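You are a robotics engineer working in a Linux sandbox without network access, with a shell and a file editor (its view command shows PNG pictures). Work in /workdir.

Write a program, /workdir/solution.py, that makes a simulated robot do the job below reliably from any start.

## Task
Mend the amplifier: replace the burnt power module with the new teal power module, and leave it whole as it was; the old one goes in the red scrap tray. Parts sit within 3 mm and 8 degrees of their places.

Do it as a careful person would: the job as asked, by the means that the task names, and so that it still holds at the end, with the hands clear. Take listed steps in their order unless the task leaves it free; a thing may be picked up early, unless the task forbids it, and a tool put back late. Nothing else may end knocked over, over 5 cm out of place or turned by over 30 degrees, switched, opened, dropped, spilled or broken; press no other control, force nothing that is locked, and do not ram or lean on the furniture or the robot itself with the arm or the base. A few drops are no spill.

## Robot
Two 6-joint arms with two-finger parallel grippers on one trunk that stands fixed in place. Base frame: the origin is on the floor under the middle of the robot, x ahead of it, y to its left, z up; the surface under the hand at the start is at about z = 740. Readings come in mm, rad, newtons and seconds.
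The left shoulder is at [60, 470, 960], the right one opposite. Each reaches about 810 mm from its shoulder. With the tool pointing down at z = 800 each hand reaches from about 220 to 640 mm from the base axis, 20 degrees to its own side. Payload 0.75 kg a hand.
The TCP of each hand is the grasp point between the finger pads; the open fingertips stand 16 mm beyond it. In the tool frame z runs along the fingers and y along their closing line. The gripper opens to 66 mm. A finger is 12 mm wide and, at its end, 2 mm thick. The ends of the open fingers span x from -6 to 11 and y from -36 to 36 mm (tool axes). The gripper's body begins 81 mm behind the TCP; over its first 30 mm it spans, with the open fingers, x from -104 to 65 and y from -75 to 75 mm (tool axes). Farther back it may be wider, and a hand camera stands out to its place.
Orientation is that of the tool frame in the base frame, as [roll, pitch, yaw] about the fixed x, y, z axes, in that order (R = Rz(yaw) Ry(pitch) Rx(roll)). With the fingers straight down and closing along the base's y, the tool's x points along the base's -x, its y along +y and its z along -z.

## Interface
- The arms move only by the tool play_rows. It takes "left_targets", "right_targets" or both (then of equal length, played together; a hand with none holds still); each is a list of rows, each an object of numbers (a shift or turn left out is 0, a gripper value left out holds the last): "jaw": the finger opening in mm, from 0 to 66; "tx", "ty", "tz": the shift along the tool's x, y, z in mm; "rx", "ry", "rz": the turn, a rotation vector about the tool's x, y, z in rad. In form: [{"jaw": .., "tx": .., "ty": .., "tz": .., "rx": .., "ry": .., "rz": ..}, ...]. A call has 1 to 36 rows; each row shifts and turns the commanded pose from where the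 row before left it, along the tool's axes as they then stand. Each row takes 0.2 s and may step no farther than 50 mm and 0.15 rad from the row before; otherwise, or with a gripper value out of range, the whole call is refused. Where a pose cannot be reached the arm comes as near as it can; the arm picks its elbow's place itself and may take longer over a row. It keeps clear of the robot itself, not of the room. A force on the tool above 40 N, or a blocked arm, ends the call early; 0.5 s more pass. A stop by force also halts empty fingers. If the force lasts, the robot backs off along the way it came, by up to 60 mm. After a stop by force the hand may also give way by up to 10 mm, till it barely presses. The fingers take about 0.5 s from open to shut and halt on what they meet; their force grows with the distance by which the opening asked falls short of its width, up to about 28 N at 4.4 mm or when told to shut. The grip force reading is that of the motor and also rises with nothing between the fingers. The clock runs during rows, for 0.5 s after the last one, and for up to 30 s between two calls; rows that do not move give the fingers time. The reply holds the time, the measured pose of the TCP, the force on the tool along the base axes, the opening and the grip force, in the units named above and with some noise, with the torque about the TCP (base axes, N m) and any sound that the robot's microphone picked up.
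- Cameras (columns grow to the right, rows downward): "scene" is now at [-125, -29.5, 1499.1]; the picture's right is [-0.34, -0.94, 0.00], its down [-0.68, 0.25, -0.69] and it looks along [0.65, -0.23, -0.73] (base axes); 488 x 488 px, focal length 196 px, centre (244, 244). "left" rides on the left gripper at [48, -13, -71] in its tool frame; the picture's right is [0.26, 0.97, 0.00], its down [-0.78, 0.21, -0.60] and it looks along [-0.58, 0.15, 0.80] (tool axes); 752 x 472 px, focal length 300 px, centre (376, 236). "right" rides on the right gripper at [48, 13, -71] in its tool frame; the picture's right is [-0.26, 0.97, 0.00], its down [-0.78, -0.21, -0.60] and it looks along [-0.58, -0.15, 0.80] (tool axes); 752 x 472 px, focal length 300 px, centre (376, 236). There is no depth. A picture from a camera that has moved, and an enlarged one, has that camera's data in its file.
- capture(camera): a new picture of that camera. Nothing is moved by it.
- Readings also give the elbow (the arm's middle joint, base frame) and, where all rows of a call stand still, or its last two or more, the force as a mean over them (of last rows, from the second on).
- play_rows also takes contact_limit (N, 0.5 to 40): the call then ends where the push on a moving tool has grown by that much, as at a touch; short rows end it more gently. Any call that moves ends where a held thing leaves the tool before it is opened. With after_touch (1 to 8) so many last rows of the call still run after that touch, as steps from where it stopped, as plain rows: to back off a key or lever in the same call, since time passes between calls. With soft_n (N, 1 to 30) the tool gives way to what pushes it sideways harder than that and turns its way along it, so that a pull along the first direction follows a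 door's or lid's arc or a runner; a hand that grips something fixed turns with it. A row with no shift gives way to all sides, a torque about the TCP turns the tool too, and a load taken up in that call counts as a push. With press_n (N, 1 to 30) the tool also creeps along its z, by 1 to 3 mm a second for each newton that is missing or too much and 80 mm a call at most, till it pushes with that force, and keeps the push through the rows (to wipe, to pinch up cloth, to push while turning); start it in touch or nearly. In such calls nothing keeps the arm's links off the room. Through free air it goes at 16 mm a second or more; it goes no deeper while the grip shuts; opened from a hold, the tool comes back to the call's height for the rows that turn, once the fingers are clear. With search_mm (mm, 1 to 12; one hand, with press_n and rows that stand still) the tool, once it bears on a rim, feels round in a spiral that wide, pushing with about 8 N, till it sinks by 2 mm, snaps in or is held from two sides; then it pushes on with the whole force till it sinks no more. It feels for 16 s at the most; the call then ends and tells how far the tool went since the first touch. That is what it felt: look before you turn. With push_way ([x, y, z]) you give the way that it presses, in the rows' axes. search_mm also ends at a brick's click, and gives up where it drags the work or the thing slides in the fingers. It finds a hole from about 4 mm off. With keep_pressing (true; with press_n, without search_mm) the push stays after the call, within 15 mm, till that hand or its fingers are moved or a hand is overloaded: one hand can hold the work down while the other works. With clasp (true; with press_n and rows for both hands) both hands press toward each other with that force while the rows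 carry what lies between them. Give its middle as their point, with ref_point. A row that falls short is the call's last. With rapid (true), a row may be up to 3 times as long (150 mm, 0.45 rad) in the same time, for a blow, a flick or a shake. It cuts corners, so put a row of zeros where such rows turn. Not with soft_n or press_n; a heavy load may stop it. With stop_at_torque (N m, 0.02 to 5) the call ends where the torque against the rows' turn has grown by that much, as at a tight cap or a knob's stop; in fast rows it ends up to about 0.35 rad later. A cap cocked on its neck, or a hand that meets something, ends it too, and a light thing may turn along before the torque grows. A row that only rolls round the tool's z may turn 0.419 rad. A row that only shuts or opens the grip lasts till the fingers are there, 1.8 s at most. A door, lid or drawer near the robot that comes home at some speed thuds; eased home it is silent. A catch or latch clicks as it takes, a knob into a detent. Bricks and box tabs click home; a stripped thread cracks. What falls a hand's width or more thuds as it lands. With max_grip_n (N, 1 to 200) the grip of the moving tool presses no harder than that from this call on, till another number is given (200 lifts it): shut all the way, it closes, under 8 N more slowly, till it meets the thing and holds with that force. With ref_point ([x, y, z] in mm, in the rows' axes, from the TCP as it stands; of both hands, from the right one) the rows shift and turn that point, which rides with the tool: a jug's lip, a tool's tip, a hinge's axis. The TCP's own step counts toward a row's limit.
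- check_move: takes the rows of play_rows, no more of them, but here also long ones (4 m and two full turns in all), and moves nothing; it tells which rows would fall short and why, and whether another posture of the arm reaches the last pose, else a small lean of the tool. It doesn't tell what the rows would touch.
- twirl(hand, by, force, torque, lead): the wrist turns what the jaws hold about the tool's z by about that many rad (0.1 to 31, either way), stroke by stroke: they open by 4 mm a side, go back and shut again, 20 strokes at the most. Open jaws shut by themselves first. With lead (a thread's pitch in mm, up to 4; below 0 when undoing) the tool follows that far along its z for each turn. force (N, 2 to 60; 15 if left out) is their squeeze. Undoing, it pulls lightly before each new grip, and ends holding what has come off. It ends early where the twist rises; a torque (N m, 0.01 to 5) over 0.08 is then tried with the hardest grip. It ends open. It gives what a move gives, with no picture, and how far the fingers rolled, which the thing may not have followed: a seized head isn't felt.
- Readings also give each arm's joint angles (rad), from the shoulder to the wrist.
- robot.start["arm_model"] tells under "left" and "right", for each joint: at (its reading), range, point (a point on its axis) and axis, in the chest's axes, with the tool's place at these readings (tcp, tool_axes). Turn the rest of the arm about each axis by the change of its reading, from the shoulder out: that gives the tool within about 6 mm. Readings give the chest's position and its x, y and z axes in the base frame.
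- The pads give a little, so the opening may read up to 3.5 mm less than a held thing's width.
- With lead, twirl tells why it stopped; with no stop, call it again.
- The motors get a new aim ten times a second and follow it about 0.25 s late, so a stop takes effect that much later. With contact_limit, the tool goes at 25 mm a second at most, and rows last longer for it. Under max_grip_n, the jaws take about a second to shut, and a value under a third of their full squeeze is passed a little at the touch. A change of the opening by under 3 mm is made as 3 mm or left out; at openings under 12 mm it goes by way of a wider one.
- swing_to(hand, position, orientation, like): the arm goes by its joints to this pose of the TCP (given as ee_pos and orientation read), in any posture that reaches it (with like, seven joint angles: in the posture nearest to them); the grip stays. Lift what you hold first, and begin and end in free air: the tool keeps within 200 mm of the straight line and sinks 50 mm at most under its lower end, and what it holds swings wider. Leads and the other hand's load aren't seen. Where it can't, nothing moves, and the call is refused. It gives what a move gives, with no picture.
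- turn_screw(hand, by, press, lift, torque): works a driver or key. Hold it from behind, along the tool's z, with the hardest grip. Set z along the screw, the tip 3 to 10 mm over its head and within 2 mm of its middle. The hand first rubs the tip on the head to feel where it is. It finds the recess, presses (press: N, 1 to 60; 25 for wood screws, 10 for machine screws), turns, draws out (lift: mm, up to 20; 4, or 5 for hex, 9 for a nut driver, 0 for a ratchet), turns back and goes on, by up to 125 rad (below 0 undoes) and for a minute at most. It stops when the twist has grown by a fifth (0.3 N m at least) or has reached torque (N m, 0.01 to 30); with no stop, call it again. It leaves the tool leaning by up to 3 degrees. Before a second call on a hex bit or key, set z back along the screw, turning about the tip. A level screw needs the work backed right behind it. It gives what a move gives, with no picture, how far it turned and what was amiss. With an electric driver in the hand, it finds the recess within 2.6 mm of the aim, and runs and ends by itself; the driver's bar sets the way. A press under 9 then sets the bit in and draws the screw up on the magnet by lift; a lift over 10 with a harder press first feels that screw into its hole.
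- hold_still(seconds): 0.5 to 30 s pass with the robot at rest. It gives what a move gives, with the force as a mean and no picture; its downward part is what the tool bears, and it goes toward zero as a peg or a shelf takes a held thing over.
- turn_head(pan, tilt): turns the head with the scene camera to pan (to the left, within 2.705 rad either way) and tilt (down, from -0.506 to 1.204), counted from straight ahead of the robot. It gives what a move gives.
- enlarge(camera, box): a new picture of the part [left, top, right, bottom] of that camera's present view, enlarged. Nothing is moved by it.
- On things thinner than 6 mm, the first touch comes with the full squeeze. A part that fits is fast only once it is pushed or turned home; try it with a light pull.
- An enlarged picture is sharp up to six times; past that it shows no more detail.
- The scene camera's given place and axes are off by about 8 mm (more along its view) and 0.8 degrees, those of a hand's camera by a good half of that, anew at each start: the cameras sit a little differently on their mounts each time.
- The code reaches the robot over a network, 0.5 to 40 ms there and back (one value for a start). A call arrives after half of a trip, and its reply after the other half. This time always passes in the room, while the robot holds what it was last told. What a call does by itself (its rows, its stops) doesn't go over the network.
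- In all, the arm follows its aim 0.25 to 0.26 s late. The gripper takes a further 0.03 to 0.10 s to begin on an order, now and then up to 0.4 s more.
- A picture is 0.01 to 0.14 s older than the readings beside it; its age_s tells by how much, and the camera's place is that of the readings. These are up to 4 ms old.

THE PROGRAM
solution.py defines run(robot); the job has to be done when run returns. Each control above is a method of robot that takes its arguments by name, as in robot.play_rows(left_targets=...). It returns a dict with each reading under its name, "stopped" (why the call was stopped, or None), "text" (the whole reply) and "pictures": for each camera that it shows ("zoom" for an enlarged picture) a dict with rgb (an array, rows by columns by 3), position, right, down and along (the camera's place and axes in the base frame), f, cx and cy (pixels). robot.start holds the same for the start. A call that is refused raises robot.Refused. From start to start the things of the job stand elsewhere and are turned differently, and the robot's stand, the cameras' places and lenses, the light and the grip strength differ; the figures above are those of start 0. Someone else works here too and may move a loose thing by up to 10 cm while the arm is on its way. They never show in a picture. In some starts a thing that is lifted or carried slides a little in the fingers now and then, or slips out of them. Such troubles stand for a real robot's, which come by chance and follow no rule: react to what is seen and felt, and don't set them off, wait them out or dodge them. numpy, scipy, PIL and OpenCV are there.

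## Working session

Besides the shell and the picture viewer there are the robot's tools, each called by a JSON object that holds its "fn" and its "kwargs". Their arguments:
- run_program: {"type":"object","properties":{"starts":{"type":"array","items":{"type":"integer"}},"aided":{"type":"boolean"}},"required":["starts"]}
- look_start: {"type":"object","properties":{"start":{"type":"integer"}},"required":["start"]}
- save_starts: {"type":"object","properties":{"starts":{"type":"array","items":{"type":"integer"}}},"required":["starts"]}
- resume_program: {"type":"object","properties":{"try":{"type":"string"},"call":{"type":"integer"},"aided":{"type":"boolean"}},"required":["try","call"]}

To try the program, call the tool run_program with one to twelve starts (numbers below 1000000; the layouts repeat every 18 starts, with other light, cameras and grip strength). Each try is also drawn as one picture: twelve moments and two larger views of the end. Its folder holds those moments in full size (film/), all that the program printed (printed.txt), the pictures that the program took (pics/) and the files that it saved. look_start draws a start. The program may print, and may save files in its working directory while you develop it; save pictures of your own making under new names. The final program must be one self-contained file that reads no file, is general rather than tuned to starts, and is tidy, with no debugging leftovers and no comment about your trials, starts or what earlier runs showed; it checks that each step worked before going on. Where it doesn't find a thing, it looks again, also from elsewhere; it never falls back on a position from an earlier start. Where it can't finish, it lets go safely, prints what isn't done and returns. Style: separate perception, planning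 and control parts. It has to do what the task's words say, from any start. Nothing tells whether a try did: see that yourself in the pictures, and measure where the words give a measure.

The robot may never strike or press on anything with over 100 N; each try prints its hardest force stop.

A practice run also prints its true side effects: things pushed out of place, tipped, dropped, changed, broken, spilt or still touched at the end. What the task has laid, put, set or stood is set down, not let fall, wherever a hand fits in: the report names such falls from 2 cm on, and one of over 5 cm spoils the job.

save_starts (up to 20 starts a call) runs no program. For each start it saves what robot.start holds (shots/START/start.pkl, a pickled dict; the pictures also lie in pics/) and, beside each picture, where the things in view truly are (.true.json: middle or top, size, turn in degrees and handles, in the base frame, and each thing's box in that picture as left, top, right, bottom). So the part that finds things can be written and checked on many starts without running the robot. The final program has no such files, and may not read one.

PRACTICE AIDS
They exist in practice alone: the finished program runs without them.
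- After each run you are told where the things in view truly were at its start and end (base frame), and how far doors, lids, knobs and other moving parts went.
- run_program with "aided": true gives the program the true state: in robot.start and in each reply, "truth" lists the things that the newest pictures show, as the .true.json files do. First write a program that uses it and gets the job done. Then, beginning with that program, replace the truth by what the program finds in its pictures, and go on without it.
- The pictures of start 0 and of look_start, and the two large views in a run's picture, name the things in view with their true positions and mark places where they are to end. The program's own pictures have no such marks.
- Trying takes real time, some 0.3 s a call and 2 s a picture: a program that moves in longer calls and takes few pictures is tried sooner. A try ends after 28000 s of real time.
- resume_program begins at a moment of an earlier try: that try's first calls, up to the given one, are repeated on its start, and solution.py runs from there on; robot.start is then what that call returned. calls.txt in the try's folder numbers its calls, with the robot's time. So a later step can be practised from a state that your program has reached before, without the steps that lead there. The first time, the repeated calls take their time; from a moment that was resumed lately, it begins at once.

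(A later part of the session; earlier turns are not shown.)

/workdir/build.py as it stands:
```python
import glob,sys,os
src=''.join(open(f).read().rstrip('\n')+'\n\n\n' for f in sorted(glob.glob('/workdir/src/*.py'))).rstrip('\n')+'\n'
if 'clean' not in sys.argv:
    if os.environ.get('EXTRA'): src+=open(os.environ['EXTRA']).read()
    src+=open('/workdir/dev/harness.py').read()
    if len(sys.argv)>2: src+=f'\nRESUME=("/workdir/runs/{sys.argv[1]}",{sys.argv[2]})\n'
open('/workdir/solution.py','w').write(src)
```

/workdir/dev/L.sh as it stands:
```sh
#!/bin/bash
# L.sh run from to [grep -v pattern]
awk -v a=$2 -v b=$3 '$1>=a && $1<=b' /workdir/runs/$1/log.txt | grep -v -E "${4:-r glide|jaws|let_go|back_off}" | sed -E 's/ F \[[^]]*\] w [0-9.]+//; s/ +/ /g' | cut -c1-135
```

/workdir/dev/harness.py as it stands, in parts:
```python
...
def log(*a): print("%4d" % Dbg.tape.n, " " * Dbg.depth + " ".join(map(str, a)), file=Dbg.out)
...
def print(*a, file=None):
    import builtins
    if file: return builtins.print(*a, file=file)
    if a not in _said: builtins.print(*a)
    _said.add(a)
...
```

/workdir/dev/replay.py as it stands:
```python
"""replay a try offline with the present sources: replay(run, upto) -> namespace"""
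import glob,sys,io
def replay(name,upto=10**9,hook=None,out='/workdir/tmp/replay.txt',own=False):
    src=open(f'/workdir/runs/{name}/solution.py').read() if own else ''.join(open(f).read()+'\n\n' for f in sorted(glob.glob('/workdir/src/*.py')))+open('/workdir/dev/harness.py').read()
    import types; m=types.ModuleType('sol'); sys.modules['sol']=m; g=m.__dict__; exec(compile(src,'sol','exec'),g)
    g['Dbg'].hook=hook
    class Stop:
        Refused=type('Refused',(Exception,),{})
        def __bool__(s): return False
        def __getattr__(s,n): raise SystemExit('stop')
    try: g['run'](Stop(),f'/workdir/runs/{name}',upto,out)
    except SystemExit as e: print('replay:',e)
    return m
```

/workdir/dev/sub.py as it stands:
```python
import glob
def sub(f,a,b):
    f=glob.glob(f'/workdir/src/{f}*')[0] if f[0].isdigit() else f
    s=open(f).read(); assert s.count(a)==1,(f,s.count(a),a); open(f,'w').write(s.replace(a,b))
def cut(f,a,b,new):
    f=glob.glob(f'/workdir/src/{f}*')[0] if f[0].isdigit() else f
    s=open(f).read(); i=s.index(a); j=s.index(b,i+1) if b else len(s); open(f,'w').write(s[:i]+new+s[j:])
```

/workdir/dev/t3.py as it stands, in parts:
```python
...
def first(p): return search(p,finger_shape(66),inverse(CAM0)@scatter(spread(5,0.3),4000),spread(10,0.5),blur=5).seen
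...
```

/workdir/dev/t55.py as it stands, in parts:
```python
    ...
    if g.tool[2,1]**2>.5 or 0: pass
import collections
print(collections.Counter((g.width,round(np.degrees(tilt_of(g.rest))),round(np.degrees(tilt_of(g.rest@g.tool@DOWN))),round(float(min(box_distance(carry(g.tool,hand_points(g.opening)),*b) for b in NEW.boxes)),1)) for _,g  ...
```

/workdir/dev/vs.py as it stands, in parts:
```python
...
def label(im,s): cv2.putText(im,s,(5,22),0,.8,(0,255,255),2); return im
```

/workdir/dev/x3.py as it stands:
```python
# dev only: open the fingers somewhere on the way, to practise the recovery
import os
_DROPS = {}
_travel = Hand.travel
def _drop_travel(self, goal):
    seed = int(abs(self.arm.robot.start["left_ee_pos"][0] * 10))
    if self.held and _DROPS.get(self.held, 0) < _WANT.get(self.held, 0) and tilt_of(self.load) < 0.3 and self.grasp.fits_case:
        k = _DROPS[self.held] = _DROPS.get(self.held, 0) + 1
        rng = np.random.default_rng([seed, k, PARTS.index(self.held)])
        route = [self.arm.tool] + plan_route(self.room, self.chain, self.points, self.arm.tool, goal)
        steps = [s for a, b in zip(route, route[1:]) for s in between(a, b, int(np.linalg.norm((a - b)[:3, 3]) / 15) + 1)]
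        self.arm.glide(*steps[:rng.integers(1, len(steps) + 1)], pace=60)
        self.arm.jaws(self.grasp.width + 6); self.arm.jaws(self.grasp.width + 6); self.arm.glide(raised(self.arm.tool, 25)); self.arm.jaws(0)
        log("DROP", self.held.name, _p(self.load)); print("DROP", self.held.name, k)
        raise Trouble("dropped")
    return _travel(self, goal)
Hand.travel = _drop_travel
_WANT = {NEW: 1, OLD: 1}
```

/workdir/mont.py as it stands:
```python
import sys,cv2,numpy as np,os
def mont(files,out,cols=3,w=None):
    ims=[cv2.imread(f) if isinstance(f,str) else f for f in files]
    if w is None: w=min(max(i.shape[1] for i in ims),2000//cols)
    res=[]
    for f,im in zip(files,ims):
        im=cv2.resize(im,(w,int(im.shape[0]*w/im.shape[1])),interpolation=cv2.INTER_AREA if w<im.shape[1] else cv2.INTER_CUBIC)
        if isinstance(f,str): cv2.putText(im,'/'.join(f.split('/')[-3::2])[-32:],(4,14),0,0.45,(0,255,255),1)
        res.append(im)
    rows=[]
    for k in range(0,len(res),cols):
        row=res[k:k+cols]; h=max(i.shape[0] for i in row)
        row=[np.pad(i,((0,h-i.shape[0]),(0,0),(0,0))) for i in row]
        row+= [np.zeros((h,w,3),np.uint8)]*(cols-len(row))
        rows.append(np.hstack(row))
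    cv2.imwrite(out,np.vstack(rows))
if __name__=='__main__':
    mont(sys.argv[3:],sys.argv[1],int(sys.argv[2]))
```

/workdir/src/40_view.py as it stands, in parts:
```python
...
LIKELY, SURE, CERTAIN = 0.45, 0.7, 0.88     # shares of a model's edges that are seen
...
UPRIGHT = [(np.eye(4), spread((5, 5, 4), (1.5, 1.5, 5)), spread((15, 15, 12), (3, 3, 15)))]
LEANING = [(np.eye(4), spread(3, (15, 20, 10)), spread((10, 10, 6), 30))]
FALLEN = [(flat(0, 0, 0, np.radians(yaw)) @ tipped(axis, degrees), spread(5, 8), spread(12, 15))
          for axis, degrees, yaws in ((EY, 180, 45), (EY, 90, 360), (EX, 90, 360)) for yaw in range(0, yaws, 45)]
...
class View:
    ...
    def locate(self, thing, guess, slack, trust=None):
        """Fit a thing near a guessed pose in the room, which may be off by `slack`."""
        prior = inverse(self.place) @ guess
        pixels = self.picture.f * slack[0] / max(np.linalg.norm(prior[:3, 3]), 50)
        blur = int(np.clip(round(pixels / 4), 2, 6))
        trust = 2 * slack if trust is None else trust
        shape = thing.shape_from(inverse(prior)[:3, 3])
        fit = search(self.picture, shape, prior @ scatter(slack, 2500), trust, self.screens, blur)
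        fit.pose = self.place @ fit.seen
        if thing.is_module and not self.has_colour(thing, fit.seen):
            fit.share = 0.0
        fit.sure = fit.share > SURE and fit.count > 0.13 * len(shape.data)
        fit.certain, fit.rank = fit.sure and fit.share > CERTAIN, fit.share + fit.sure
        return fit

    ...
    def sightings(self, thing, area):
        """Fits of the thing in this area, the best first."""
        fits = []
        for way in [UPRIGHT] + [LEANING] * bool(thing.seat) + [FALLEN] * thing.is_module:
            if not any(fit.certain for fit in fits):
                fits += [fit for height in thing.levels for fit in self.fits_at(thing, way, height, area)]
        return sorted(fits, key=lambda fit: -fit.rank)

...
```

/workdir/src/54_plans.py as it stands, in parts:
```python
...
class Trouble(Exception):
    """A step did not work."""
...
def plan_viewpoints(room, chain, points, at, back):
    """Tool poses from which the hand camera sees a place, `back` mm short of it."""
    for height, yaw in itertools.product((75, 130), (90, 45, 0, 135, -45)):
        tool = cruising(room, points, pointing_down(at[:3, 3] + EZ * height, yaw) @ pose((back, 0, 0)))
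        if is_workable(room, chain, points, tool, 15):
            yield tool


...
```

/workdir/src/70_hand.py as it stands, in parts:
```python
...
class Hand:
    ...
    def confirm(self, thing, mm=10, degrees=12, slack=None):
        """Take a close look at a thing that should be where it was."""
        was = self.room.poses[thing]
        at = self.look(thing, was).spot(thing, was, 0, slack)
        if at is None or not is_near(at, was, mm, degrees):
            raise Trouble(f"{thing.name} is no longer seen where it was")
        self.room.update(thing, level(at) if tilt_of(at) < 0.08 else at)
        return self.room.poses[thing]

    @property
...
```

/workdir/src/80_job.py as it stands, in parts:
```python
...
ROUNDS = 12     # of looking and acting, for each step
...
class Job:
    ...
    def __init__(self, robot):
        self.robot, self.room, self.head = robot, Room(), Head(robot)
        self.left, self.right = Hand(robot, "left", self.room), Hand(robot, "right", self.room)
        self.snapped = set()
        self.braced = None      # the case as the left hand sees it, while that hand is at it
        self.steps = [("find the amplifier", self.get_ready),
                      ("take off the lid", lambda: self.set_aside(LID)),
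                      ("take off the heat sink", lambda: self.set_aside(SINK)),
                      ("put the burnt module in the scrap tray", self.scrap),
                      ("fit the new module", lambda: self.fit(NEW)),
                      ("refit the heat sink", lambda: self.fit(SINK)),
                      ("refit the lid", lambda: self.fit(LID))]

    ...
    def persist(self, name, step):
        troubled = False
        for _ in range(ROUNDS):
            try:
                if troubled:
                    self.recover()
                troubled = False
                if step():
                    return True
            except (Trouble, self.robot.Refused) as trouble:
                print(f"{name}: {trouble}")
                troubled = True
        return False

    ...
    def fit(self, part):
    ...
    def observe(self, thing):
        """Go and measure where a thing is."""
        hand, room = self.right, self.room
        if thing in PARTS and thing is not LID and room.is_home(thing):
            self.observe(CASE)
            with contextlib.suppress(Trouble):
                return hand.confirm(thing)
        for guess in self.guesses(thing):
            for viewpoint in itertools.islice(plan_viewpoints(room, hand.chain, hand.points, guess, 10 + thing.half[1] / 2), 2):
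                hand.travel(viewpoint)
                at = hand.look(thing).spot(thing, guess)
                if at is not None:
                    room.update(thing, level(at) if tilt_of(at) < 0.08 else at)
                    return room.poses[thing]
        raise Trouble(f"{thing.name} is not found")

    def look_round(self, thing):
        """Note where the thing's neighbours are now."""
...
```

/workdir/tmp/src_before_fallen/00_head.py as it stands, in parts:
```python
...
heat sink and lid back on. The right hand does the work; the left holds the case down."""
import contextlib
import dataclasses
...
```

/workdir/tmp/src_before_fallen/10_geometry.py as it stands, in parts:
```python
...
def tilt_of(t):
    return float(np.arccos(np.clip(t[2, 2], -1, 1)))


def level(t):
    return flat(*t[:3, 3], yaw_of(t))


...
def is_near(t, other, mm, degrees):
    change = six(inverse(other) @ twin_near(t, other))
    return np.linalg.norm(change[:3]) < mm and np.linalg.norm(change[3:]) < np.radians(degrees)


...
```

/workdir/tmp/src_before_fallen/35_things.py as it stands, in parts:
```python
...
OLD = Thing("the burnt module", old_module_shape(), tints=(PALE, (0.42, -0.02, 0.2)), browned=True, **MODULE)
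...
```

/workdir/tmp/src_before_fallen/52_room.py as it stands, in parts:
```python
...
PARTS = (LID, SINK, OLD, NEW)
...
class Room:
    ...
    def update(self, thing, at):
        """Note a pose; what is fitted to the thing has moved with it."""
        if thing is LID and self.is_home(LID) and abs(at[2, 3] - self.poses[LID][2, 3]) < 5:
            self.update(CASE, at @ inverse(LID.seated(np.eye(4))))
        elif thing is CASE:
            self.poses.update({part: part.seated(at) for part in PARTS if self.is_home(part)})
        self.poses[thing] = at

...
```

View /workdir/tmp/m.png

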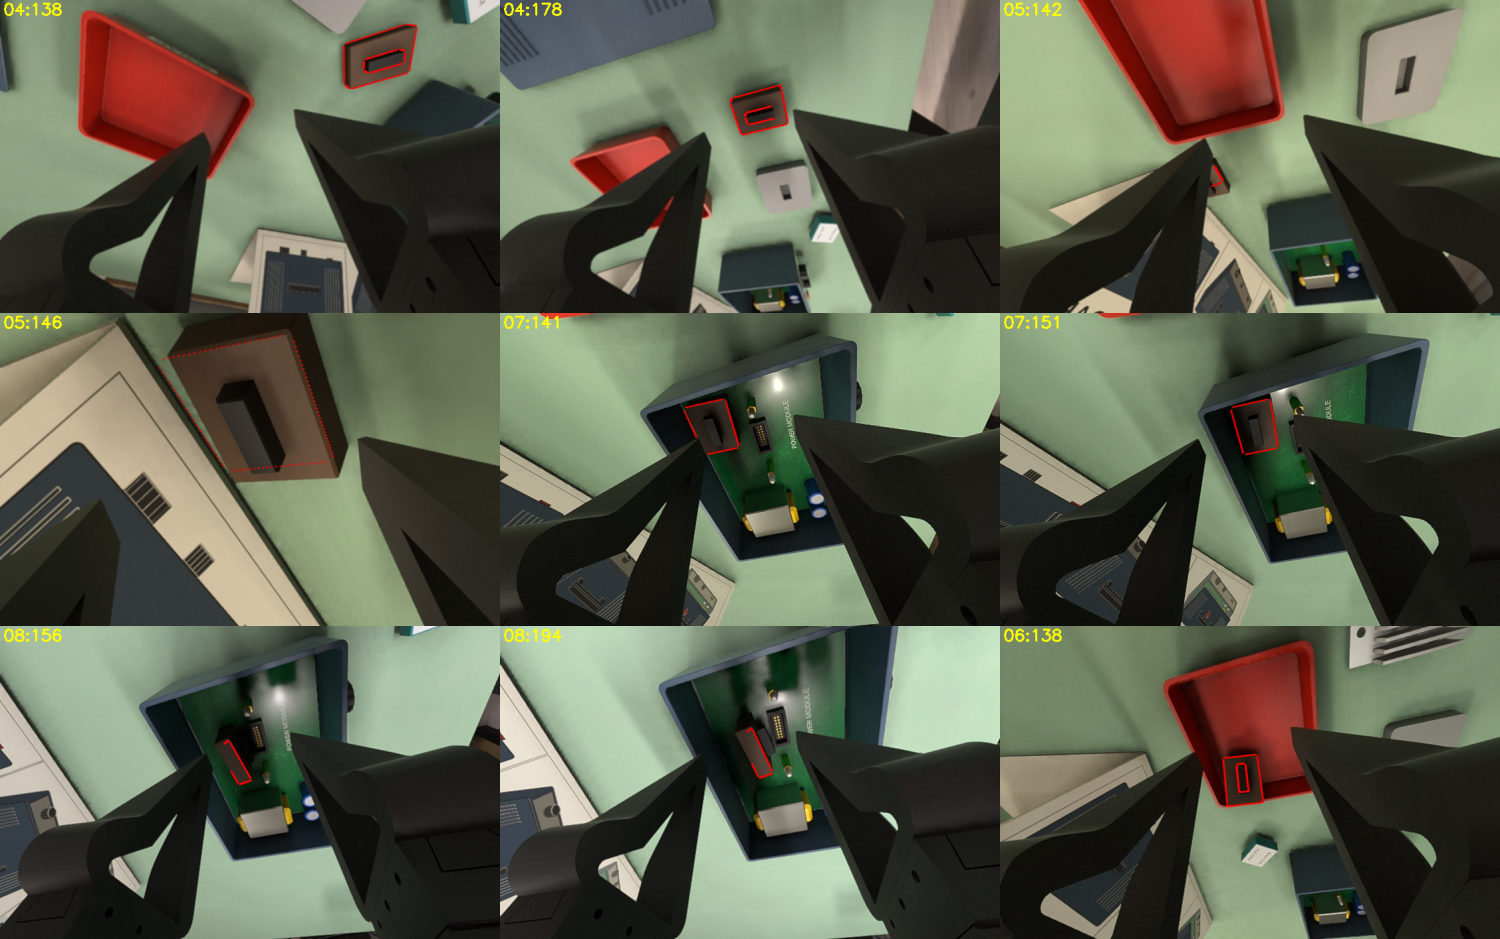

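```bash
cd /workdir; cat > tmp/ed.py <<'EOF'
from sub import *
sub('40','''        fit.certain, fit.rank = fit.sure and fit.share > CERTAIN, fit.share + fit.sure
''','''        fit.certain = fit.sure and fit.share > CERTAIN
        fit.rank = fit.sure + fit.share + 0.2 * (fit.sure and shape is thing.fallen)
''')
sub('40','''        """Fits of the thing in this area, the best first."""
        fits = []
        for way in [UPRIGHT] + [LEANING] * bool(thing.seat) + [FALLEN] * thing.is_module:
            if not any(fit.certain for fit in fits):
''','''        """Fits of the thing in this area, the best first. The burnt module's underside can pass for its label."""
        fits = []
        for way in [UPRIGHT] + [LEANING] * bool(thing.seat) + [FALLEN] * thing.is_module:
            if not any(fit.certain for fit in fits) or (way is FALLEN and thing is OLD):
''')
sub('70','''        if at is None or not is_near(at, was, mm, degrees):
            raise Trouble(f"{thing.name} is no longer seen where it was")
        self.room.update(thing, level(at) if tilt_of(at) < 0.08 else at)
        return self.room.poses[thing]
''','''        if at is not None:
            self.room.update(thing, at)
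        if at is None or not is_near(at, was, mm, degrees):
            raise Trouble(f"{thing.name} is no longer seen where it was")
        return self.room.poses[thing]
''')
sub('52','''        """Note a pose; what is fitted to the thing has moved with it."""
''','''        """Note a pose, as a level one if it is nearly so; what is fitted to the thing has moved with it."""
        at = level(at) if tilt_of(at) < 0.08 else at
''')
sub('80','''            for viewpoint in itertools.islice(plan_viewpoints(room, hand.chain, hand.points, guess, 10 + thing.half[1] / 2), 2):
''','''            viewpoints = collections.deque(plan_viewpoints(room, hand.chain, hand.points, guess, 10 + thing.half[1] / 2))
            viewpoints.rotate(-(self.setbacks // 2) * (thing in PARTS))
            for viewpoint in itertools.islice(viewpoints, 2):
''')
sub('80','''room.update(thing, level(at) if tilt_of(at) < 0.08 else at)''','room.update(thing, at)')
sub('80','''        troubled = False
        for _ in range(ROUNDS):
''','''        troubled, self.setbacks = False, 0
        for _ in range(ROUNDS):
''')
sub('80','''                troubled = True
''','''                troubled, self.setbacks = True, self.setbacks + 1
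''')
sub('80','''        self.snapped = set()
''','''        self.snapped = set()
        self.setbacks = 0       # in the present step; they make the hand look from other sides
''')
sub('00','import contextlib','import collections\nimport contextlib')
EOF
PYTHONPATH=$PYTHONPATH:dev:. python3 tmp/ed.py; sed -i 's/^_WANT = .*/_WANT = {NEW: 1}/' dev/x3.py; EXTRA=dev/x3.py python3 build.py; python3 -c "import solution"; cat dev/harness.py
```

```text
# ======================= development harness (not part of the program) =======================
import os, pickle, time, traceback
np.set_printoptions(precision=1, suppress=True, linewidth=220, floatmode="fixed")
class Tape:
    """Records all replies; can replay the first calls of an earlier try."""
    def __init__(s, robot, source=None, upto=10**9):
        s.robot, s.n, s.tape, s.source, s.upto, s.truth = robot, 0, [], source, upto, {}
        s.Refused = robot.Refused if robot else type("Refused", (Exception,), {})
        if source: s.old = pickle.load(open(source + "/tape.pkl", "rb"))
        s.start = s.dress(s.old[0], 0) if source else robot.start
        s.keep("start", {}, s.start)
    def dress(s, rec, n):
        r = dict(rec[2]); r["pictures"] = {k: {**v, "rgb": cv2.imdecode(v["png"], 1)} for k, v in r.get("pictures", {}).items()}; return r
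    def keep(s, name, kw, r):
        q = dict(r); q["pictures"] = {k: {**{a: b for a, b in v.items() if a != "rgb"}, "png": v["png"] if "png" in v else cv2.imencode(".png", np.ascontiguousarray(v["rgb"]))[1]} for k, v in (r.get("pictures") or {}).items()}
        s.tape.append((name, kw, q))
        for t in r.get("truth") or []:
            if "centre" in t: s.truth[t["name"]] = (s.n, t)
    def __getattr__(s, name):
        def call(**kw):
            s.n += 1
            if s.source and s.n <= s.upto:
                if s.n >= len(s.old): raise SystemExit("end of tape")
                if s.old[s.n][0] != name: raise SystemExit(f"tape differs at {s.n}: {s.old[s.n][0]} / {name}")
                if "refused" in s.old[s.n][2]: s.tape.append(s.old[s.n]); raise s.Refused(s.old[s.n][2]["refused"])
                r = s.dress(s.old[s.n], s.n)
            else:
                try: r = getattr(s.robot, name)(**kw)
                except s.Refused as e:
                    s.tape.append((name, kw, {"refused": str(e)})); raise
            s.keep(name, kw, r); return r
        return call
TRUE = {"the lid": "amplifier lid", "the amplifier": "amplifier", "the new module": "teal power module", "the burnt module": "burnt power module",
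        "the heat sink": "heat sink", "the scrap tray": "red scrap tray", "the carrier": "module carrier"}
def _p(T): return "[%.1f %.1f %.1f y%.1f t%.1f]" % (*T[:3, 3], np.degrees(yaw_of(T)), np.degrees(tilt_of(T)))
def _t(T): return _p(T @ DOWN)
def _d(v): v = np.array(v); v[3:] = np.degrees(v[3:]); return " ".join("%.1f" % x for x in v)
def _f(v):
    if isinstance(v, Thing): return v.name[4:]
    if isinstance(v, np.ndarray) and v.shape == (4, 4): return _p(v) if v[2, 2] > 0 else "T" + _t(v)
    if isinstance(v, Grasp): return f"grasp{_t(v.tool)} w{v.width} o{v.opening} {v.fits_case}"
    if isinstance(v, (int, float, bool, str, np.floating, np.bool_, type(None))): return str(v)
    return "."
class Dbg: depth = 0; out = None; tape = None; job = None; hook = None
def log(*a): print("%4d" % Dbg.tape.n, " " * Dbg.depth + " ".join(map(str, a)), file=Dbg.out)
def _wrap(owner, name, after=None, enter=True):
    fn = owner[name] if isinstance(owner, dict) else getattr(owner, name)
    def w(*a, **k):
        if enter: log(name, *[x for x in map(_f, a) if x != "."]); Dbg.depth += 1
        try: r = fn(*a, **k)
        except Exception as e:
            if not getattr(e, "told", 0): log("!!", name, repr(e)[:300]); e.told = 1
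            raise
        finally: Dbg.depth -= enter
        if after: after(r, *a, **k)
        return r
    if isinstance(owner, dict): owner[name] = w
    else: setattr(owner, name, w)
def _arm(tag):
    def after(r, arm, goal=None, *a, **k):
        goal = a[-1] if tag == "glide" and a else goal
        log(arm.side[0], tag, *([a[0]] if tag == "lean" else []), _t(arm.tool), "miss", _d(gap(goal, arm.tool)) if isinstance(goal, np.ndarray) else "", "F", arm.force.round().astype(int), "w", arm.opening, *([r] if r is not None else []), *(arm.sounds[-1:] if tag == "lean" else []))
    return after
def _truth(thing):
    n, t = Dbg.tape.truth.get(TRUE[thing.name], (None, None))
    return "" if t is None or n != Dbg.tape.n else "true(%.0f %.0f %.0f y%.0f t%.0f)" % (*t["centre"], wrap(t["yaw"] + 90, 180), t["tilt"])
_said = set()
def print(*a, file=None):
    import builtins
    if file: return builtins.print(*a, file=file)
    if a not in _said: builtins.print(*a)
    _said.add(a)
def install():
    for n in ("glide", "settle", "lean", "jaws"): _wrap(Arm, n, _arm(n), False)
    for n, v in list(vars(Job).items()):
        if callable(v) and n not in ("__init__", "run", "guesses", "reachable_place"): _wrap(Job, n)
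    for n, v in list(vars(Hand).items()):
        if callable(v) and n not in ("__init__", "look", "travel", "check_grip", "confirm", "first_reachable"): _wrap(Hand, n)
    _wrap(Hand, "check_grip", lambda r, h: log("grip", _d(six(h.grasp.tool @ h.grip)), "load", _p(h.load), _truth(h.held)), False)
    _wrap(Hand, "confirm", None, False)
    def loc(r, v, thing, *a, **k): v.best = max(getattr(v, "best", (0, 0)), (round(r.share, 2), r.count)); v.fits = getattr(v, "fits", []) + [(thing, r)]
    _wrap(View, "locate", loc, False)
    def spot(r, v, thing, *a, **k):
        log("spot", _f(thing), _f(r), v.best, len(v.fits), _truth(thing)); v.best = (0, 0)
        if Dbg.hook: Dbg.hook(v, thing, r)
    _wrap(View, "spot", spot, False)
    g = globals()
    _wrap(g, "plan_grasp", lambda r, *a: log(_f(r)), False)
    _wrap(g, "fit_offsets", lambda r, *a: log("offsets", np.degrees(r[0]), _p(r[1]), "miss %.1f" % r[2]), False)
_run = run
def run(robot, source=None, upto=10**9, out="log.txt"):
    source, upto = (source, upto) if source else globals().get("RESUME", (None, 0))
    Dbg.out = open(out, "w", buffering=1); Dbg.tape = Tape(robot, source, upto); install()
    try:
        Dbg.job = Job(Dbg.tape); Dbg.job.run()
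    except Exception:
        log(traceback.format_exc()); print(traceback.format_exc()[-400:])
    finally:
        if robot: pickle.dump(Dbg.tape.tape, open("tape.pkl", "wb"))
        log("cpu", time.process_time())
```

{"fn": "run_program", "kwargs": {"starts": [110,111,112,113,114,115,116,117], "aided": true}}

```text
start 110: the program ran to its end; ended at 367 s after 265 calls; force stops 0; side effects: none; picture: runs/034_start110/film.png
truly, at the start (base frame, mm): teal power module middle [420.0, -188.0, 750.0], turned -107.0 degrees; amplifier lid middle [405.0, -30.0, 810.0], turned -90.0 degrees; red scrap tray top [475.0, -300.0, 744.0], turned -90.0 degrees; amplifier middle [399.0, -30.0, 770.0], turned -90.0 degrees; module carrier middle [335.0, -245.0, 746.0], turned -90.0 degrees; red scrap tray middle [475.0, -300.0, 753.0], turned -90.0 degrees; leaflet middle [655.0, -100.0, 873.0], turned -91.0 degrees
truly, at the end (base frame, mm): teal power module middle [420.0, -188.0, 750.0], turned -107.0 degrees; heat sink middle [556.0, -504.0, 750.0], turned -89.0 degrees; amplifier lid middle [434.0, -477.0, 756.0], turned -179.0 degrees; burnt power module middle [405.0, -58.0, 762.0], turned -90.0 degrees; red scrap tray top [475.0, -300.0, 744.0], turned -90.0 degrees; amplifier middle [399.0, -30.0, 770.0], turned -90.0 degrees; module carrier middle [335.0, -245.0, 746.0], turned -90.0 degrees; leaflet middle [655.0, -100.0, 873.0], turned -91.0 degrees; red scrap tray middle [475.0, -300.0, 753.0], turned -90.0 degrees
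put the burnt module in the scrap tray: the amplifier was not seen at one place from several sides
Not done: put the burnt module in the scrap tray; fit the new module; refit the heat sink; refit the lid

start 111: the program ran to its end; ended at 1141 s after 624 calls; force stops 2, the hardest at 44 N; side effects: none; picture: runs/034_start111/film.png
truly, at the start (base frame, mm): teal power module middle [419.0, -162.0, 750.0], turned -146.0 degrees; amplifier lid middle [455.0, -30.0, 810.0], turned -90.0 degrees; red scrap tray top [525.0, -300.0, 744.0], turned -90.0 degrees; module carrier middle [385.0, -245.0, 746.0], turned -90.0 degrees; amplifier middle [449.0, -30.0, 770.0], turned -90.0 degrees; red scrap tray middle [525.0, -300.0, 753.0], turned -90.0 degrees; leaflet middle [750.0, -112.0, 873.0], turned -75.0 degrees
truly, at the end (base frame, mm): teal power module middle [435.0, -59.0, 762.0], turned -97.0 degrees; heat sink middle [387.0, -61.0, 770.0], turned -97.0 degrees; amplifier lid middle [362.0, -469.0, 756.0], turned -91.0 degrees; burnt power module middle [526.0, -295.0, 754.0], turned 90.0 degrees; red scrap tray top [525.0, -300.0, 744.0], turned -90.0 degrees; module carrier middle [385.0, -245.0, 746.0], turned -90.0 degrees; red scrap tray middle [525.0, -300.0, 753.0], turned -90.0 degrees; amplifier middle [432.0, -30.0, 770.0], turned -97.0 degrees
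take off the heat sink: stopped in row 7 (right hand): the held thing left the tool; the commanded pose is now the measured one
put the burnt module in the scrap tray: stopped in row 2 (right hand): the force on the tool passed its limit at 40 N (the readings are from after the stop); the commanded pose is now the measured one
put the burnt module in the scrap tray: the amplifier has been moved
put the burnt module in the scrap tray: the burnt module is not seen in the fingers
DROP the new module 1
fit the new module: dropped
fit the new module: the fingers cannot get at the new module
fit the new module: the new module is hemmed in
fit the new module: the new module is no longer seen where it was
fit the new module: stopped in row 2 (right hand): the force on the tool passed its limit at 44 N (the readings are from after the stop); the commanded pose is now the measured one
refit the heat sink: the heat sink is hemmed in
refit the heat sink: the heat sink is no longer seen where it was
refit the heat sink: the fingers cannot get at the heat sink
Not done: refit the heat sink; refit the lid

start 112: the program ran to its end; ended at 402 s after 339 calls; force stops 0; side effects: none; picture: runs/034_start112/film.png
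truly, at the start (base frame, mm): teal power module middle [288.0, -157.0, 750.0], turned 135.0 degrees; amplifier lid middle [405.0, -30.0, 810.0], turned -90.0 degrees; red scrap tray top [475.0, -300.0, 744.0], turned -90.0 degrees; amplifier middle [399.0, -30.0, 770.0], turned -90.0 degrees; red scrap tray middle [475.0, -300.0, 753.0], turned -90.0 degrees; module carrier middle [335.0, -245.0, 746.0], turned -90.0 degrees; leaflet middle [685.0, -87.0, 873.0], turned -94.0 degrees
truly, at the end (base frame, mm): teal power module middle [406.0, -57.0, 762.0], turned 91.0 degrees; heat sink middle [406.0, -57.0, 782.0], turned -89.0 degrees; amplifier lid middle [406.0, -29.0, 810.0], turned -90.0 degrees; burnt power module middle [476.0, -293.0, 754.0], turned 91.0 degrees; red scrap tray top [475.0, -300.0, 744.0], turned -90.0 degrees; module carrier middle [335.0, -245.0, 746.0], turned -90.0 degrees; red scrap tray middle [475.0, -300.0, 753.0], turned -90.0 degrees; amplifier middle [400.0, -29.0, 770.0], turned -90.0 degrees
DROP the new module 1
fit the new module: dropped
The amplifier is mended.

start 113: the program ran to its end; ended at 365 s after 302 calls; force stops 0; side effects: none; picture: runs/034_start113/film.png
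truly, at the start (base frame, mm): teal power module middle [283.0, -154.0, 750.0], turned 26.0 degrees; amplifier lid middle [405.0, -30.0, 810.0], turned -90.0 degrees; red scrap tray top [475.0, -300.0, 744.0], turned -90.0 degrees; amplifier middle [399.0, -30.0, 770.0], turned -90.0 degrees; red scrap tray middle [475.0, -300.0, 753.0], turned -90.0 degrees; module carrier middle [335.0, -245.0, 746.0], turned -90.0 degrees; leaflet middle [703.0, -77.0, 873.0], turned -79.0 degrees
truly, at the end (base frame, mm): heat sink middle [406.0, -57.0, 782.0], turned -89.0 degrees; amplifier lid middle [406.0, -29.0, 810.0], turned -89.0 degrees; burnt power module middle [480.0, -295.0, 754.0], turned 90.0 degrees; red scrap tray top [475.0, -300.0, 744.0], turned -90.0 degrees; module carrier middle [335.0, -245.0, 746.0], turned -90.0 degrees; red scrap tray middle [475.0, -300.0, 753.0], turned -90.0 degrees; amplifier middle [400.0, -29.0, 770.0], turned -89.0 degrees
DROP the new module 1
fit the new module: dropped
refit the heat sink: the heat sink is no longer seen where it was
The amplifier is mended.

start 114: the program ran to its end; ended at 573 s after 285 calls; force stops 0; side effects: none; picture: runs/034_start114/film.png
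truly, at the start (base frame, mm): teal power module middle [428.0, -198.0, 750.0], turned -10.0 degrees; amplifier lid middle [405.0, -30.0, 810.0], turned -90.0 degrees; red scrap tray top [475.0, -300.0, 744.0], turned -90.0 degrees; amplifier middle [399.0, -30.0, 770.0], turned -90.0 degrees; module carrier middle [335.0, -245.0, 746.0], turned -90.0 degrees; red scrap tray middle [475.0, -300.0, 753.0], turned -90.0 degrees; leaflet middle [721.0, -83.0, 873.0], turned -105.0 degrees
truly, at the end (base frame, mm): teal power module middle [376.0, -37.0, 771.0], turned -43.0 degrees; heat sink middle [434.0, -136.0, 779.0], turned -89.0 degrees; amplifier lid middle [446.0, -475.0, 756.0], turned 179.0 degrees; burnt power module middle [476.0, -297.0, 754.0], turned 90.0 degrees; red scrap tray top [475.0, -300.0, 744.0], turned -90.0 degrees; module carrier middle [335.0, -245.0, 746.0], turned -90.0 degrees; red scrap tray middle [475.0, -300.0, 753.0], turned -90.0 degrees; amplifier middle [399.0, -30.0, 770.0], turned -89.0 degrees
take off the heat sink: stopped in row 7 (right hand): the held thing left the tool; the commanded pose is now the measured one
take off the heat sink: the heat sink is hemmed in
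DROP the new module 1
fit the new module: dropped
fit the new module: the new module is no longer seen where it was
fit the new module: the fingers cannot get at the new module
fit the new module: the new module is hemmed in
Not done: fit the new module; refit the heat sink; refit the lid

start 115: the program ran to its end; ended at 614 s after 374 calls; force stops 0; side effects: none; picture: runs/034_start115/film.png
truly, at the start (base frame, mm): teal power module middle [340.0, -178.0, 750.0], turned 98.0 degrees; amplifier lid middle [405.0, -30.0, 810.0], turned -90.0 degrees; red scrap tray top [475.0, -300.0, 744.0], turned -90.0 degrees; amplifier middle [399.0, -30.0, 770.0], turned -90.0 degrees; module carrier middle [290.0, -208.0, 746.0], turned -101.0 degrees; red scrap tray middle [475.0, -300.0, 753.0], turned -90.0 degrees; leaflet middle [646.0, -5.0, 873.0], turned -87.0 degrees
truly, at the end (base frame, mm): teal power module middle [377.0, -208.0, 750.0], turned 89.0 degrees; heat sink middle [348.0, -345.0, 750.0], turned -91.0 degrees; amplifier lid middle [436.0, -494.0, 756.0], turned 179.0 degrees; burnt power module middle [451.0, -304.0, 754.0], turned 95.0 degrees; red scrap tray top [476.0, -300.0, 744.0], turned -90.0 degrees; red scrap tray middle [476.0, -300.0, 753.0], turned -90.0 degrees; module carrier middle [290.0, -208.0, 746.0], turned -101.0 degrees; amplifier middle [401.0, -30.0, 770.0], turned -89.0 degrees
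DROP the new module 1
fit the new module: dropped
fit the new module: the new module is hemmed in
fit the new module: the new module is no longer seen where it was
Not done: fit the new module; refit the heat sink; refit the lid

start 116: the program ran to its end; ended at 672 s after 425 calls; force stops 0; side effects: none; picture: runs/034_start116/film.png
truly, at the start (base frame, mm): teal power module middle [338.0, -309.0, 750.0], turned 79.0 degrees; amplifier lid middle [405.0, -30.0, 810.0], turned -90.0 degrees; red scrap tray top [475.0, -300.0, 744.0], turned -90.0 degrees; amplifier middle [399.0, -30.0, 770.0], turned -90.0 degrees; leaflet middle [627.0, 79.0, 873.0], turned -77.0 degrees; red scrap tray middle [475.0, -300.0, 753.0], turned -90.0 degrees; module carrier middle [335.0, -245.0, 746.0], turned -90.0 degrees
truly, at the end (base frame, mm): teal power module middle [405.0, -59.0, 762.0], turned -89.0 degrees; heat sink middle [405.0, -59.0, 782.0], turned -90.0 degrees; amplifier lid middle [405.0, -31.0, 810.0], turned -90.0 degrees; burnt power module middle [476.0, -296.0, 754.0], turned 90.0 degrees; red scrap tray top [475.0, -300.0, 744.0], turned -90.0 degrees; module carrier middle [335.0, -245.0, 746.0], turned -90.0 degrees; red scrap tray middle [475.0, -300.0, 753.0], turned -90.0 degrees; amplifier middle [399.0, -31.0, 770.0], turned -90.0 degrees
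DROP the new module 1
fit the new module: dropped
fit the new module: the new module is no longer seen where it was
fit the new module: the new module is hemmed in
The amplifier is mended.

start 117: the program ran to its end; ended at 437 s after 320 calls; force stops 0; side effects: none; picture: runs/034_start117/film.png
truly, at the start (base frame, mm): teal power module middle [314.0, -347.0, 750.0], turned 61.0 degrees; amplifier lid middle [355.0, -30.0, 810.0], turned -90.0 degrees; red scrap tray top [425.0, -300.0, 744.0], turned -90.0 degrees; amplifier middle [349.0, -30.0, 770.0], turned -90.0 degrees; leaflet middle [611.0, 26.0, 873.0], turned -106.0 degrees; red scrap tray middle [425.0, -300.0, 753.0], turned -90.0 degrees; module carrier middle [285.0, -245.0, 746.0], turned -90.0 degrees
truly, at the end (base frame, mm): teal power module middle [358.0, -57.0, 762.0], turned 91.0 degrees; heat sink middle [357.0, -57.0, 782.0], turned -89.0 degrees; amplifier lid middle [357.0, -29.0, 810.0], turned -89.0 degrees; burnt power module middle [427.0, -295.0, 754.0], turned 90.0 degrees; red scrap tray top [428.0, -300.0, 744.0], turned -91.0 degrees; red scrap tray middle [428.0, -300.0, 753.0], turned -91.0 degrees; module carrier middle [285.0, -245.0, 746.0], turned -90.0 degrees; amplifier middle [351.0, -29.0, 770.0], turned -89.0 degrees
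DROP the new module 1
fit the new module: dropped
fit the new module: the new module is no longer seen where it was
The amplifier is mended.
```

```bash
cd /workdir; grep -n "prepare_brace" runs/034_start110/log.txt | head -3; dev/L.sh 034_start110 78 125 | head -90
```

```text
105:  72   prepare_brace
130:  88   prepare_brace
155: 104   prepare_brace
 78 calibrate_joints amplifier [421.3 -40.9 799.9 y-1.5 t0.0]
 79 l glide [392.0 61.0 894.0 y-71.4 t0.6] miss 1.9 -1.2 5.9 -0.6 -0.1 -0.0
 80 spot amplifier [406.8 -38.5 799.0 y0.2 t5.0] (0.92, 264) 1 true(399 -30 770 y0 t0)
 80 offsets [-0.0 -0.7 -0.1 -4.5 3.1 -0.0] [415.0 -14.1 799.9 y-0.6 t0.0] miss 0.1
 81 l glide [406.7 54.3 862.3 y-90.8 t15.0] miss -1.0 1.7 -2.4 0.0 0.2 0.1
 82 spot amplifier [405.7 -15.4 803.1 y-0.3 t2.2] (0.94, 309) 1 true(399 -30 770 y0 t0)
 82 offsets [-0.0 1.3 -3.1 -3.2 3.5 -1.2] [412.4 -27.0 799.9 y-1.2 t0.0] miss 3.6
 83 l glide [338.2 15.5 878.6 y-11.3 t0.3] miss 0.1 -0.9 1.3 -0.2 -0.3 0.1
 84 spot amplifier [411.8 -26.3 804.5 y-0.4 t1.2] (0.93, 241) 1 true(399 -30 770 y0 t0)
 84 offsets [-0.0 1.7 -3.1 -2.3 2.8 -2.1] [409.3 -30.9 799.9 y-1.5 t0.0] miss 5.7
 85 l glide [403.1 56.8 863.3 y-91.3 t30.3] miss -1.5 2.5 -3.4 0.3 0.4 -0.3
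 86 spot amplifier [408.5 -32.8 802.4 y-1.7 t0.3] (0.94, 345) 1 true(399 -30 770 y0 t0)
 86 offsets [-0.0 0.8 -1.4 -2.3 1.9 -1.6] [407.5 -27.9 799.9 y-0.9 t0.0] miss 6.1
 86 !! calibrate_joints Trouble('the amplifier was not seen at one place from several sides')
 86 recover
 86 end_brace
 88 scrap
 88 prepare_brace
 89 calibrate_camera
 90 l glide [329.7 299.2 899.4 y-0.7 t0.3] miss 0.3 0.8 0.6 0.3 -0.0 0.7
 90 calibrate_camera
 94 calibrate_joints amplifier [421.3 -40.9 799.9 y-1.5 t0.0]
 95 l glide [393.4 62.3 895.7 y-71.0 t0.6] miss 0.5 -2.5 4.2 -0.4 -0.5 -0.4
 96 spot amplifier [407.0 -39.1 798.9 y0.2 t5.2] (0.91, 263) 1 true(399 -30 770 y0 t0)
 96 offsets [-0.0 -0.7 -0.2 -4.6 3.3 -0.0] [414.9 -13.2 799.9 y-0.6 t0.0] miss 0.1
 97 l glide [404.8 54.6 862.0 y-91.1 t15.0] miss 0.8 2.3 -2.1 -0.0 0.1 0.5
 98 spot amplifier [405.3 -14.5 803.6 y-0.4 t2.2] (0.94, 307) 1 true(399 -30 770 y0 t0)
 98 offsets [-0.0 1.3 -3.1 -3.2 3.7 -1.4] [411.3 -26.2 799.9 y-1.6 t0.0] miss 3.7
 99 l glide [338.7 17.2 878.7 y-11.5 t0.3] miss -1.3 -1.4 1.2 -0.3 -0.1 -0.1
 100 spot amplifier [411.1 -25.8 805.3 y-0.5 t1.3] (0.97, 241) 1 true(399 -30 770 y0 t0)
 100 offsets [-0.0 1.8 -3.3 -2.5 2.9 -1.9] [410.4 -31.0 799.9 y-1.3 t0.0] miss 6.2
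 101 l glide [404.6 58.1 863.6 y-91.5 t30.6] miss -2.1 1.1 -3.6 0.6 0.7 -0.0
 102 spot amplifier [409.3 -33.3 802.3 y-1.6 t0.4] (0.92, 346) 1 true(399 -30 770 y0 t0)
 102 offsets [-0.0 0.8 -1.3 -2.4 1.8 -1.4] [408.2 -27.6 799.9 y-0.6 t0.0] miss 6.7
 102 !! calibrate_joints Trouble('the amplifier was not seen at one place from several sides')
 102 recover
 102 end_brace
 104 scrap
 104 prepare_brace
 105 calibrate_camera
 106 l glide [331.0 300.4 900.4 y0.1 t0.0] miss -1.0 -0.4 -0.4 0.0 0.0 -0.1
 106 calibrate_camera
 110 calibrate_joints amplifier [421.3 -40.9 799.9 y-1.5 t0.0]
 111 l glide [391.4 62.7 896.3 y-71.0 t0.7] miss 2.5 -2.9 3.6 -0.7 -0.0 -0.4
 112 spot amplifier [406.7 -38.8 799.3 y0.3 t4.8] (0.92, 264) 1 true(399 -30 770 y0 t0)
 112 offsets [-0.0 -0.7 -0.1 -4.3 3.1 -0.0] [414.2 -14.8 799.9 y-0.5 t0.0] miss 0.1
 113 l glide [404.0 52.4 863.4 y-90.8 t14.9] miss 0.8 2.9 -3.5 -0.1 0.2 0.3
 114 spot amplifier [405.4 -15.7 803.5 y-0.2 t1.9] (0.91, 308) 1 true(399 -30 770 y0 t0)
 114 offsets [-0.0 1.3 -3.0 -3.1 3.7 -1.7] [410.5 -26.3 799.9 y-1.7 t0.0] miss 2.8
 115 l glide [337.5 17.6 876.1 y-11.9 t0.7] miss -0.8 -1.7 3.8 -0.3 -0.6 0.2
 116 spot amplifier [410.9 -26.4 804.0 y-1.0 t1.3] (0.98, 236) 1 true(399 -30 770 y0 t0)
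 116 offsets [-0.0 1.8 -3.2 -2.3 3.1 -2.2] [409.1 -30.8 799.9 y-1.6 t0.0] miss 5.0
 117 l glide [403.8 57.0 864.6 y-91.5 t30.4] miss -2.2 2.4 -4.7 0.4 0.7 -0.4
 118 spot amplifier [407.9 -33.3 802.7 y-1.8 t0.4] (0.95, 347) 1 true(399 -30 770 y0 t0)
 118 offsets [-0.0 0.8 -1.3 -2.3 2.0 -1.8] [406.7 -27.5 799.9 y-1.1 t0.0] miss 5.4
 118 !! calibrate_joints Trouble('the amplifier was not seen at one place from several sides')
 118 recover
 118 end_brace
 120 scrap
 120 prepare_brace
 121 calibrate_camera
 122 l glide [328.3 301.2 900.2 y-0.2 t0.2] miss 1.7 -1.2 -0.2 0.2 -0.1 0.2
 122 calibrate_camera
```

```bash
cd /workdir; cat dev/t31.py; PYTHONPATH=$PYTHONPATH:dev:. python3 dev/t31.py 034_start110 80 82 84 86
```

```text
import sys,cv2,numpy as np
from replay import replay
from mont import mont
import dl
run=sys.argv[1]; want=[int(a) for a in sys.argv[2:]]
ims=[]
def hook(v,thing,r):
    m=sys.modules['sol']; n=m.Dbg.tape.n
    if n in want:
        fit=max([f for t,f in v.fits if t is thing],key=lambda f:f.share)
        im=dl.draw(v.picture,[(thing.shape,fit.seen,v.screens)]); cv2.putText(im,str(n),(5,22),0,.8,(0,255,255),2); ims.append(im)
        print(n,thing.name,round(fit.share,2),fit.count)
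replay(run,max(want)+1,hook,own=True)
mont(ims,"tmp/m.png",2,752)
80 the amplifier 0.92 264
82 the amplifier 0.94 309
84 the amplifier 0.93 241
86 the amplifier 0.94 345
put the burnt module in the scrap tray: the amplifier was not seen at one place from several sides
replay: stop
```

View /workdir/tmp/m.png

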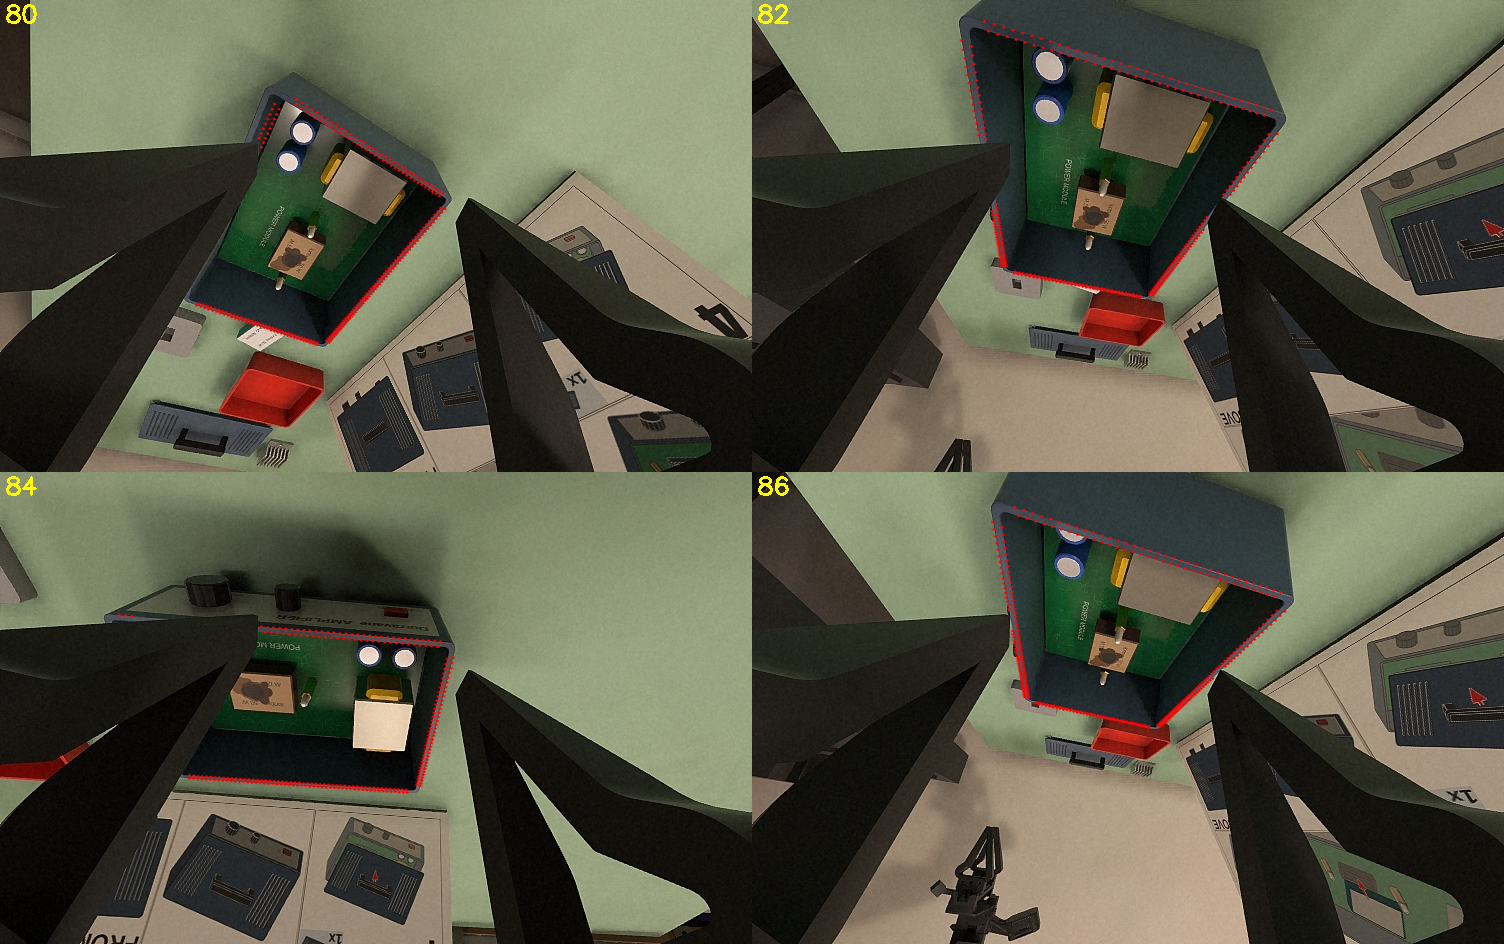

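```bash
cd /workdir; python3 - <<'EOF'
import glob,re
R=[];L=[]
for f in sorted(glob.glob('runs/0[23]*/log.txt')):
    if int(f[5:8])<26: continue
    cur=None; last=None; n=0
    for l in open(f):
        if 'calibrate_joints' in l and '!!' not in l:
            if cur is not None and last: cur.append((last,n,name))
            cur=R if 'joints lid' in l else L; last=None; n=0; name=f[5:-8]
        elif ' offsets ' in l: last=float(l.split('miss')[-1]); n+=1
    if cur is not None and last: cur.append((last,n,name))
import numpy as np
for A in (R,L):
    m=np.array([a[0] for a in A]); print(len(m),np.percentile(m,[50,75,90,95]).round(1), sorted(set((a[2],a[1]) for a in A if a[0]>2.5 or a[1]<4)))
EOF
grep '!!\|DROP' runs/034_start111/log.txt | cut -c1-150
```

```text
85 [0.6 0.8 1.  1.1] []
99 [0.9 1.2 6.1 6.5] [('027_start54', 4), ('028_start59', 4), ('030_start87', 4), ('033_start109', 4), ('034_start110', 4)]
  64     !! glide Trouble('stopped in row 7 (right hand): the held thing left the tool; the commanded pose is now the measured one')
 112     !! settle Trouble('stopped in row 2 (right hand): the force on the tool passed its limit at 40 N (the readings are from after the stop); the 
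 119   !! scrap Trouble('the amplifier has been moved')
 183     !! check_grip Trouble('the burnt module is not seen in the fingers')
 188    !! check_grip Trouble('the burnt module is not seen in the fingers')
 259    DROP the new module [449.8 -47.8 845.4 y-1.1 t0.3]
 259    !! seat Trouble('dropped')
 267    !! plan_grasp Trouble('the fingers cannot get at the new module')
 295    !! plan_grasp Trouble('the fingers cannot get at the new module')
 295    !! pick Trouble('the new module is hemmed in')
 301    !! plan_grasp Trouble('the fingers cannot get at the new module')
 301    !! pick Trouble('the new module is hemmed in')
 313    !! plan_grasp Trouble('the fingers cannot get at the new module')
 313    !! pick Trouble('the new module is hemmed in')
 327    !! plan_grasp Trouble('the fingers cannot get at the new module')
 356     !! confirm Trouble('the new module is no longer seen where it was')
 450     !! lean Trouble('stopped in row 2 (right hand): the force on the tool passed its limit at 44 N (the readings are from after the stop); the co
 515    !! plan_grasp Trouble('the fingers cannot get at the heat sink')
 515    !! pick Trouble('the heat sink is hemmed in')
 521    !! plan_grasp Trouble('the fingers cannot get at the heat sink')
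 521    !! pick Trouble('the heat sink is hemmed in')
 529    !! plan_grasp Trouble('the fingers cannot get at the heat sink')
 529    !! pick Trouble('the heat sink is hemmed in')
 538     !! confirm Trouble('the heat sink is no longer seen where it was')
 547     !! confirm Trouble('the heat sink is no longer seen where it was')
 553    !! plan_grasp Trouble('the fingers cannot get at the heat sink')
 577    !! plan_grasp Trouble('the fingers cannot get at the heat sink')
 577    !! pick Trouble('the heat sink is hemmed in')
 583    !! plan_grasp Trouble('the fingers cannot get at the heat sink')
 583    !! pick Trouble('the heat sink is hemmed in')
 595    !! plan_grasp Trouble('the fingers cannot get at the heat sink')
 595    !! pick Trouble('the heat sink is hemmed in')
 607    !! plan_grasp Trouble('the fingers cannot get at the heat sink')
 607    !! pick Trouble('the heat sink is hemmed in')
 615    !! plan_grasp Trouble('the fingers cannot get at the heat sink')
 615    !! pick Trouble('the heat sink is hemmed in')
 621    !! plan_grasp Trouble('the fingers cannot get at the heat sink')
 621    !! pick Trouble('the heat sink is hemmed in')
```

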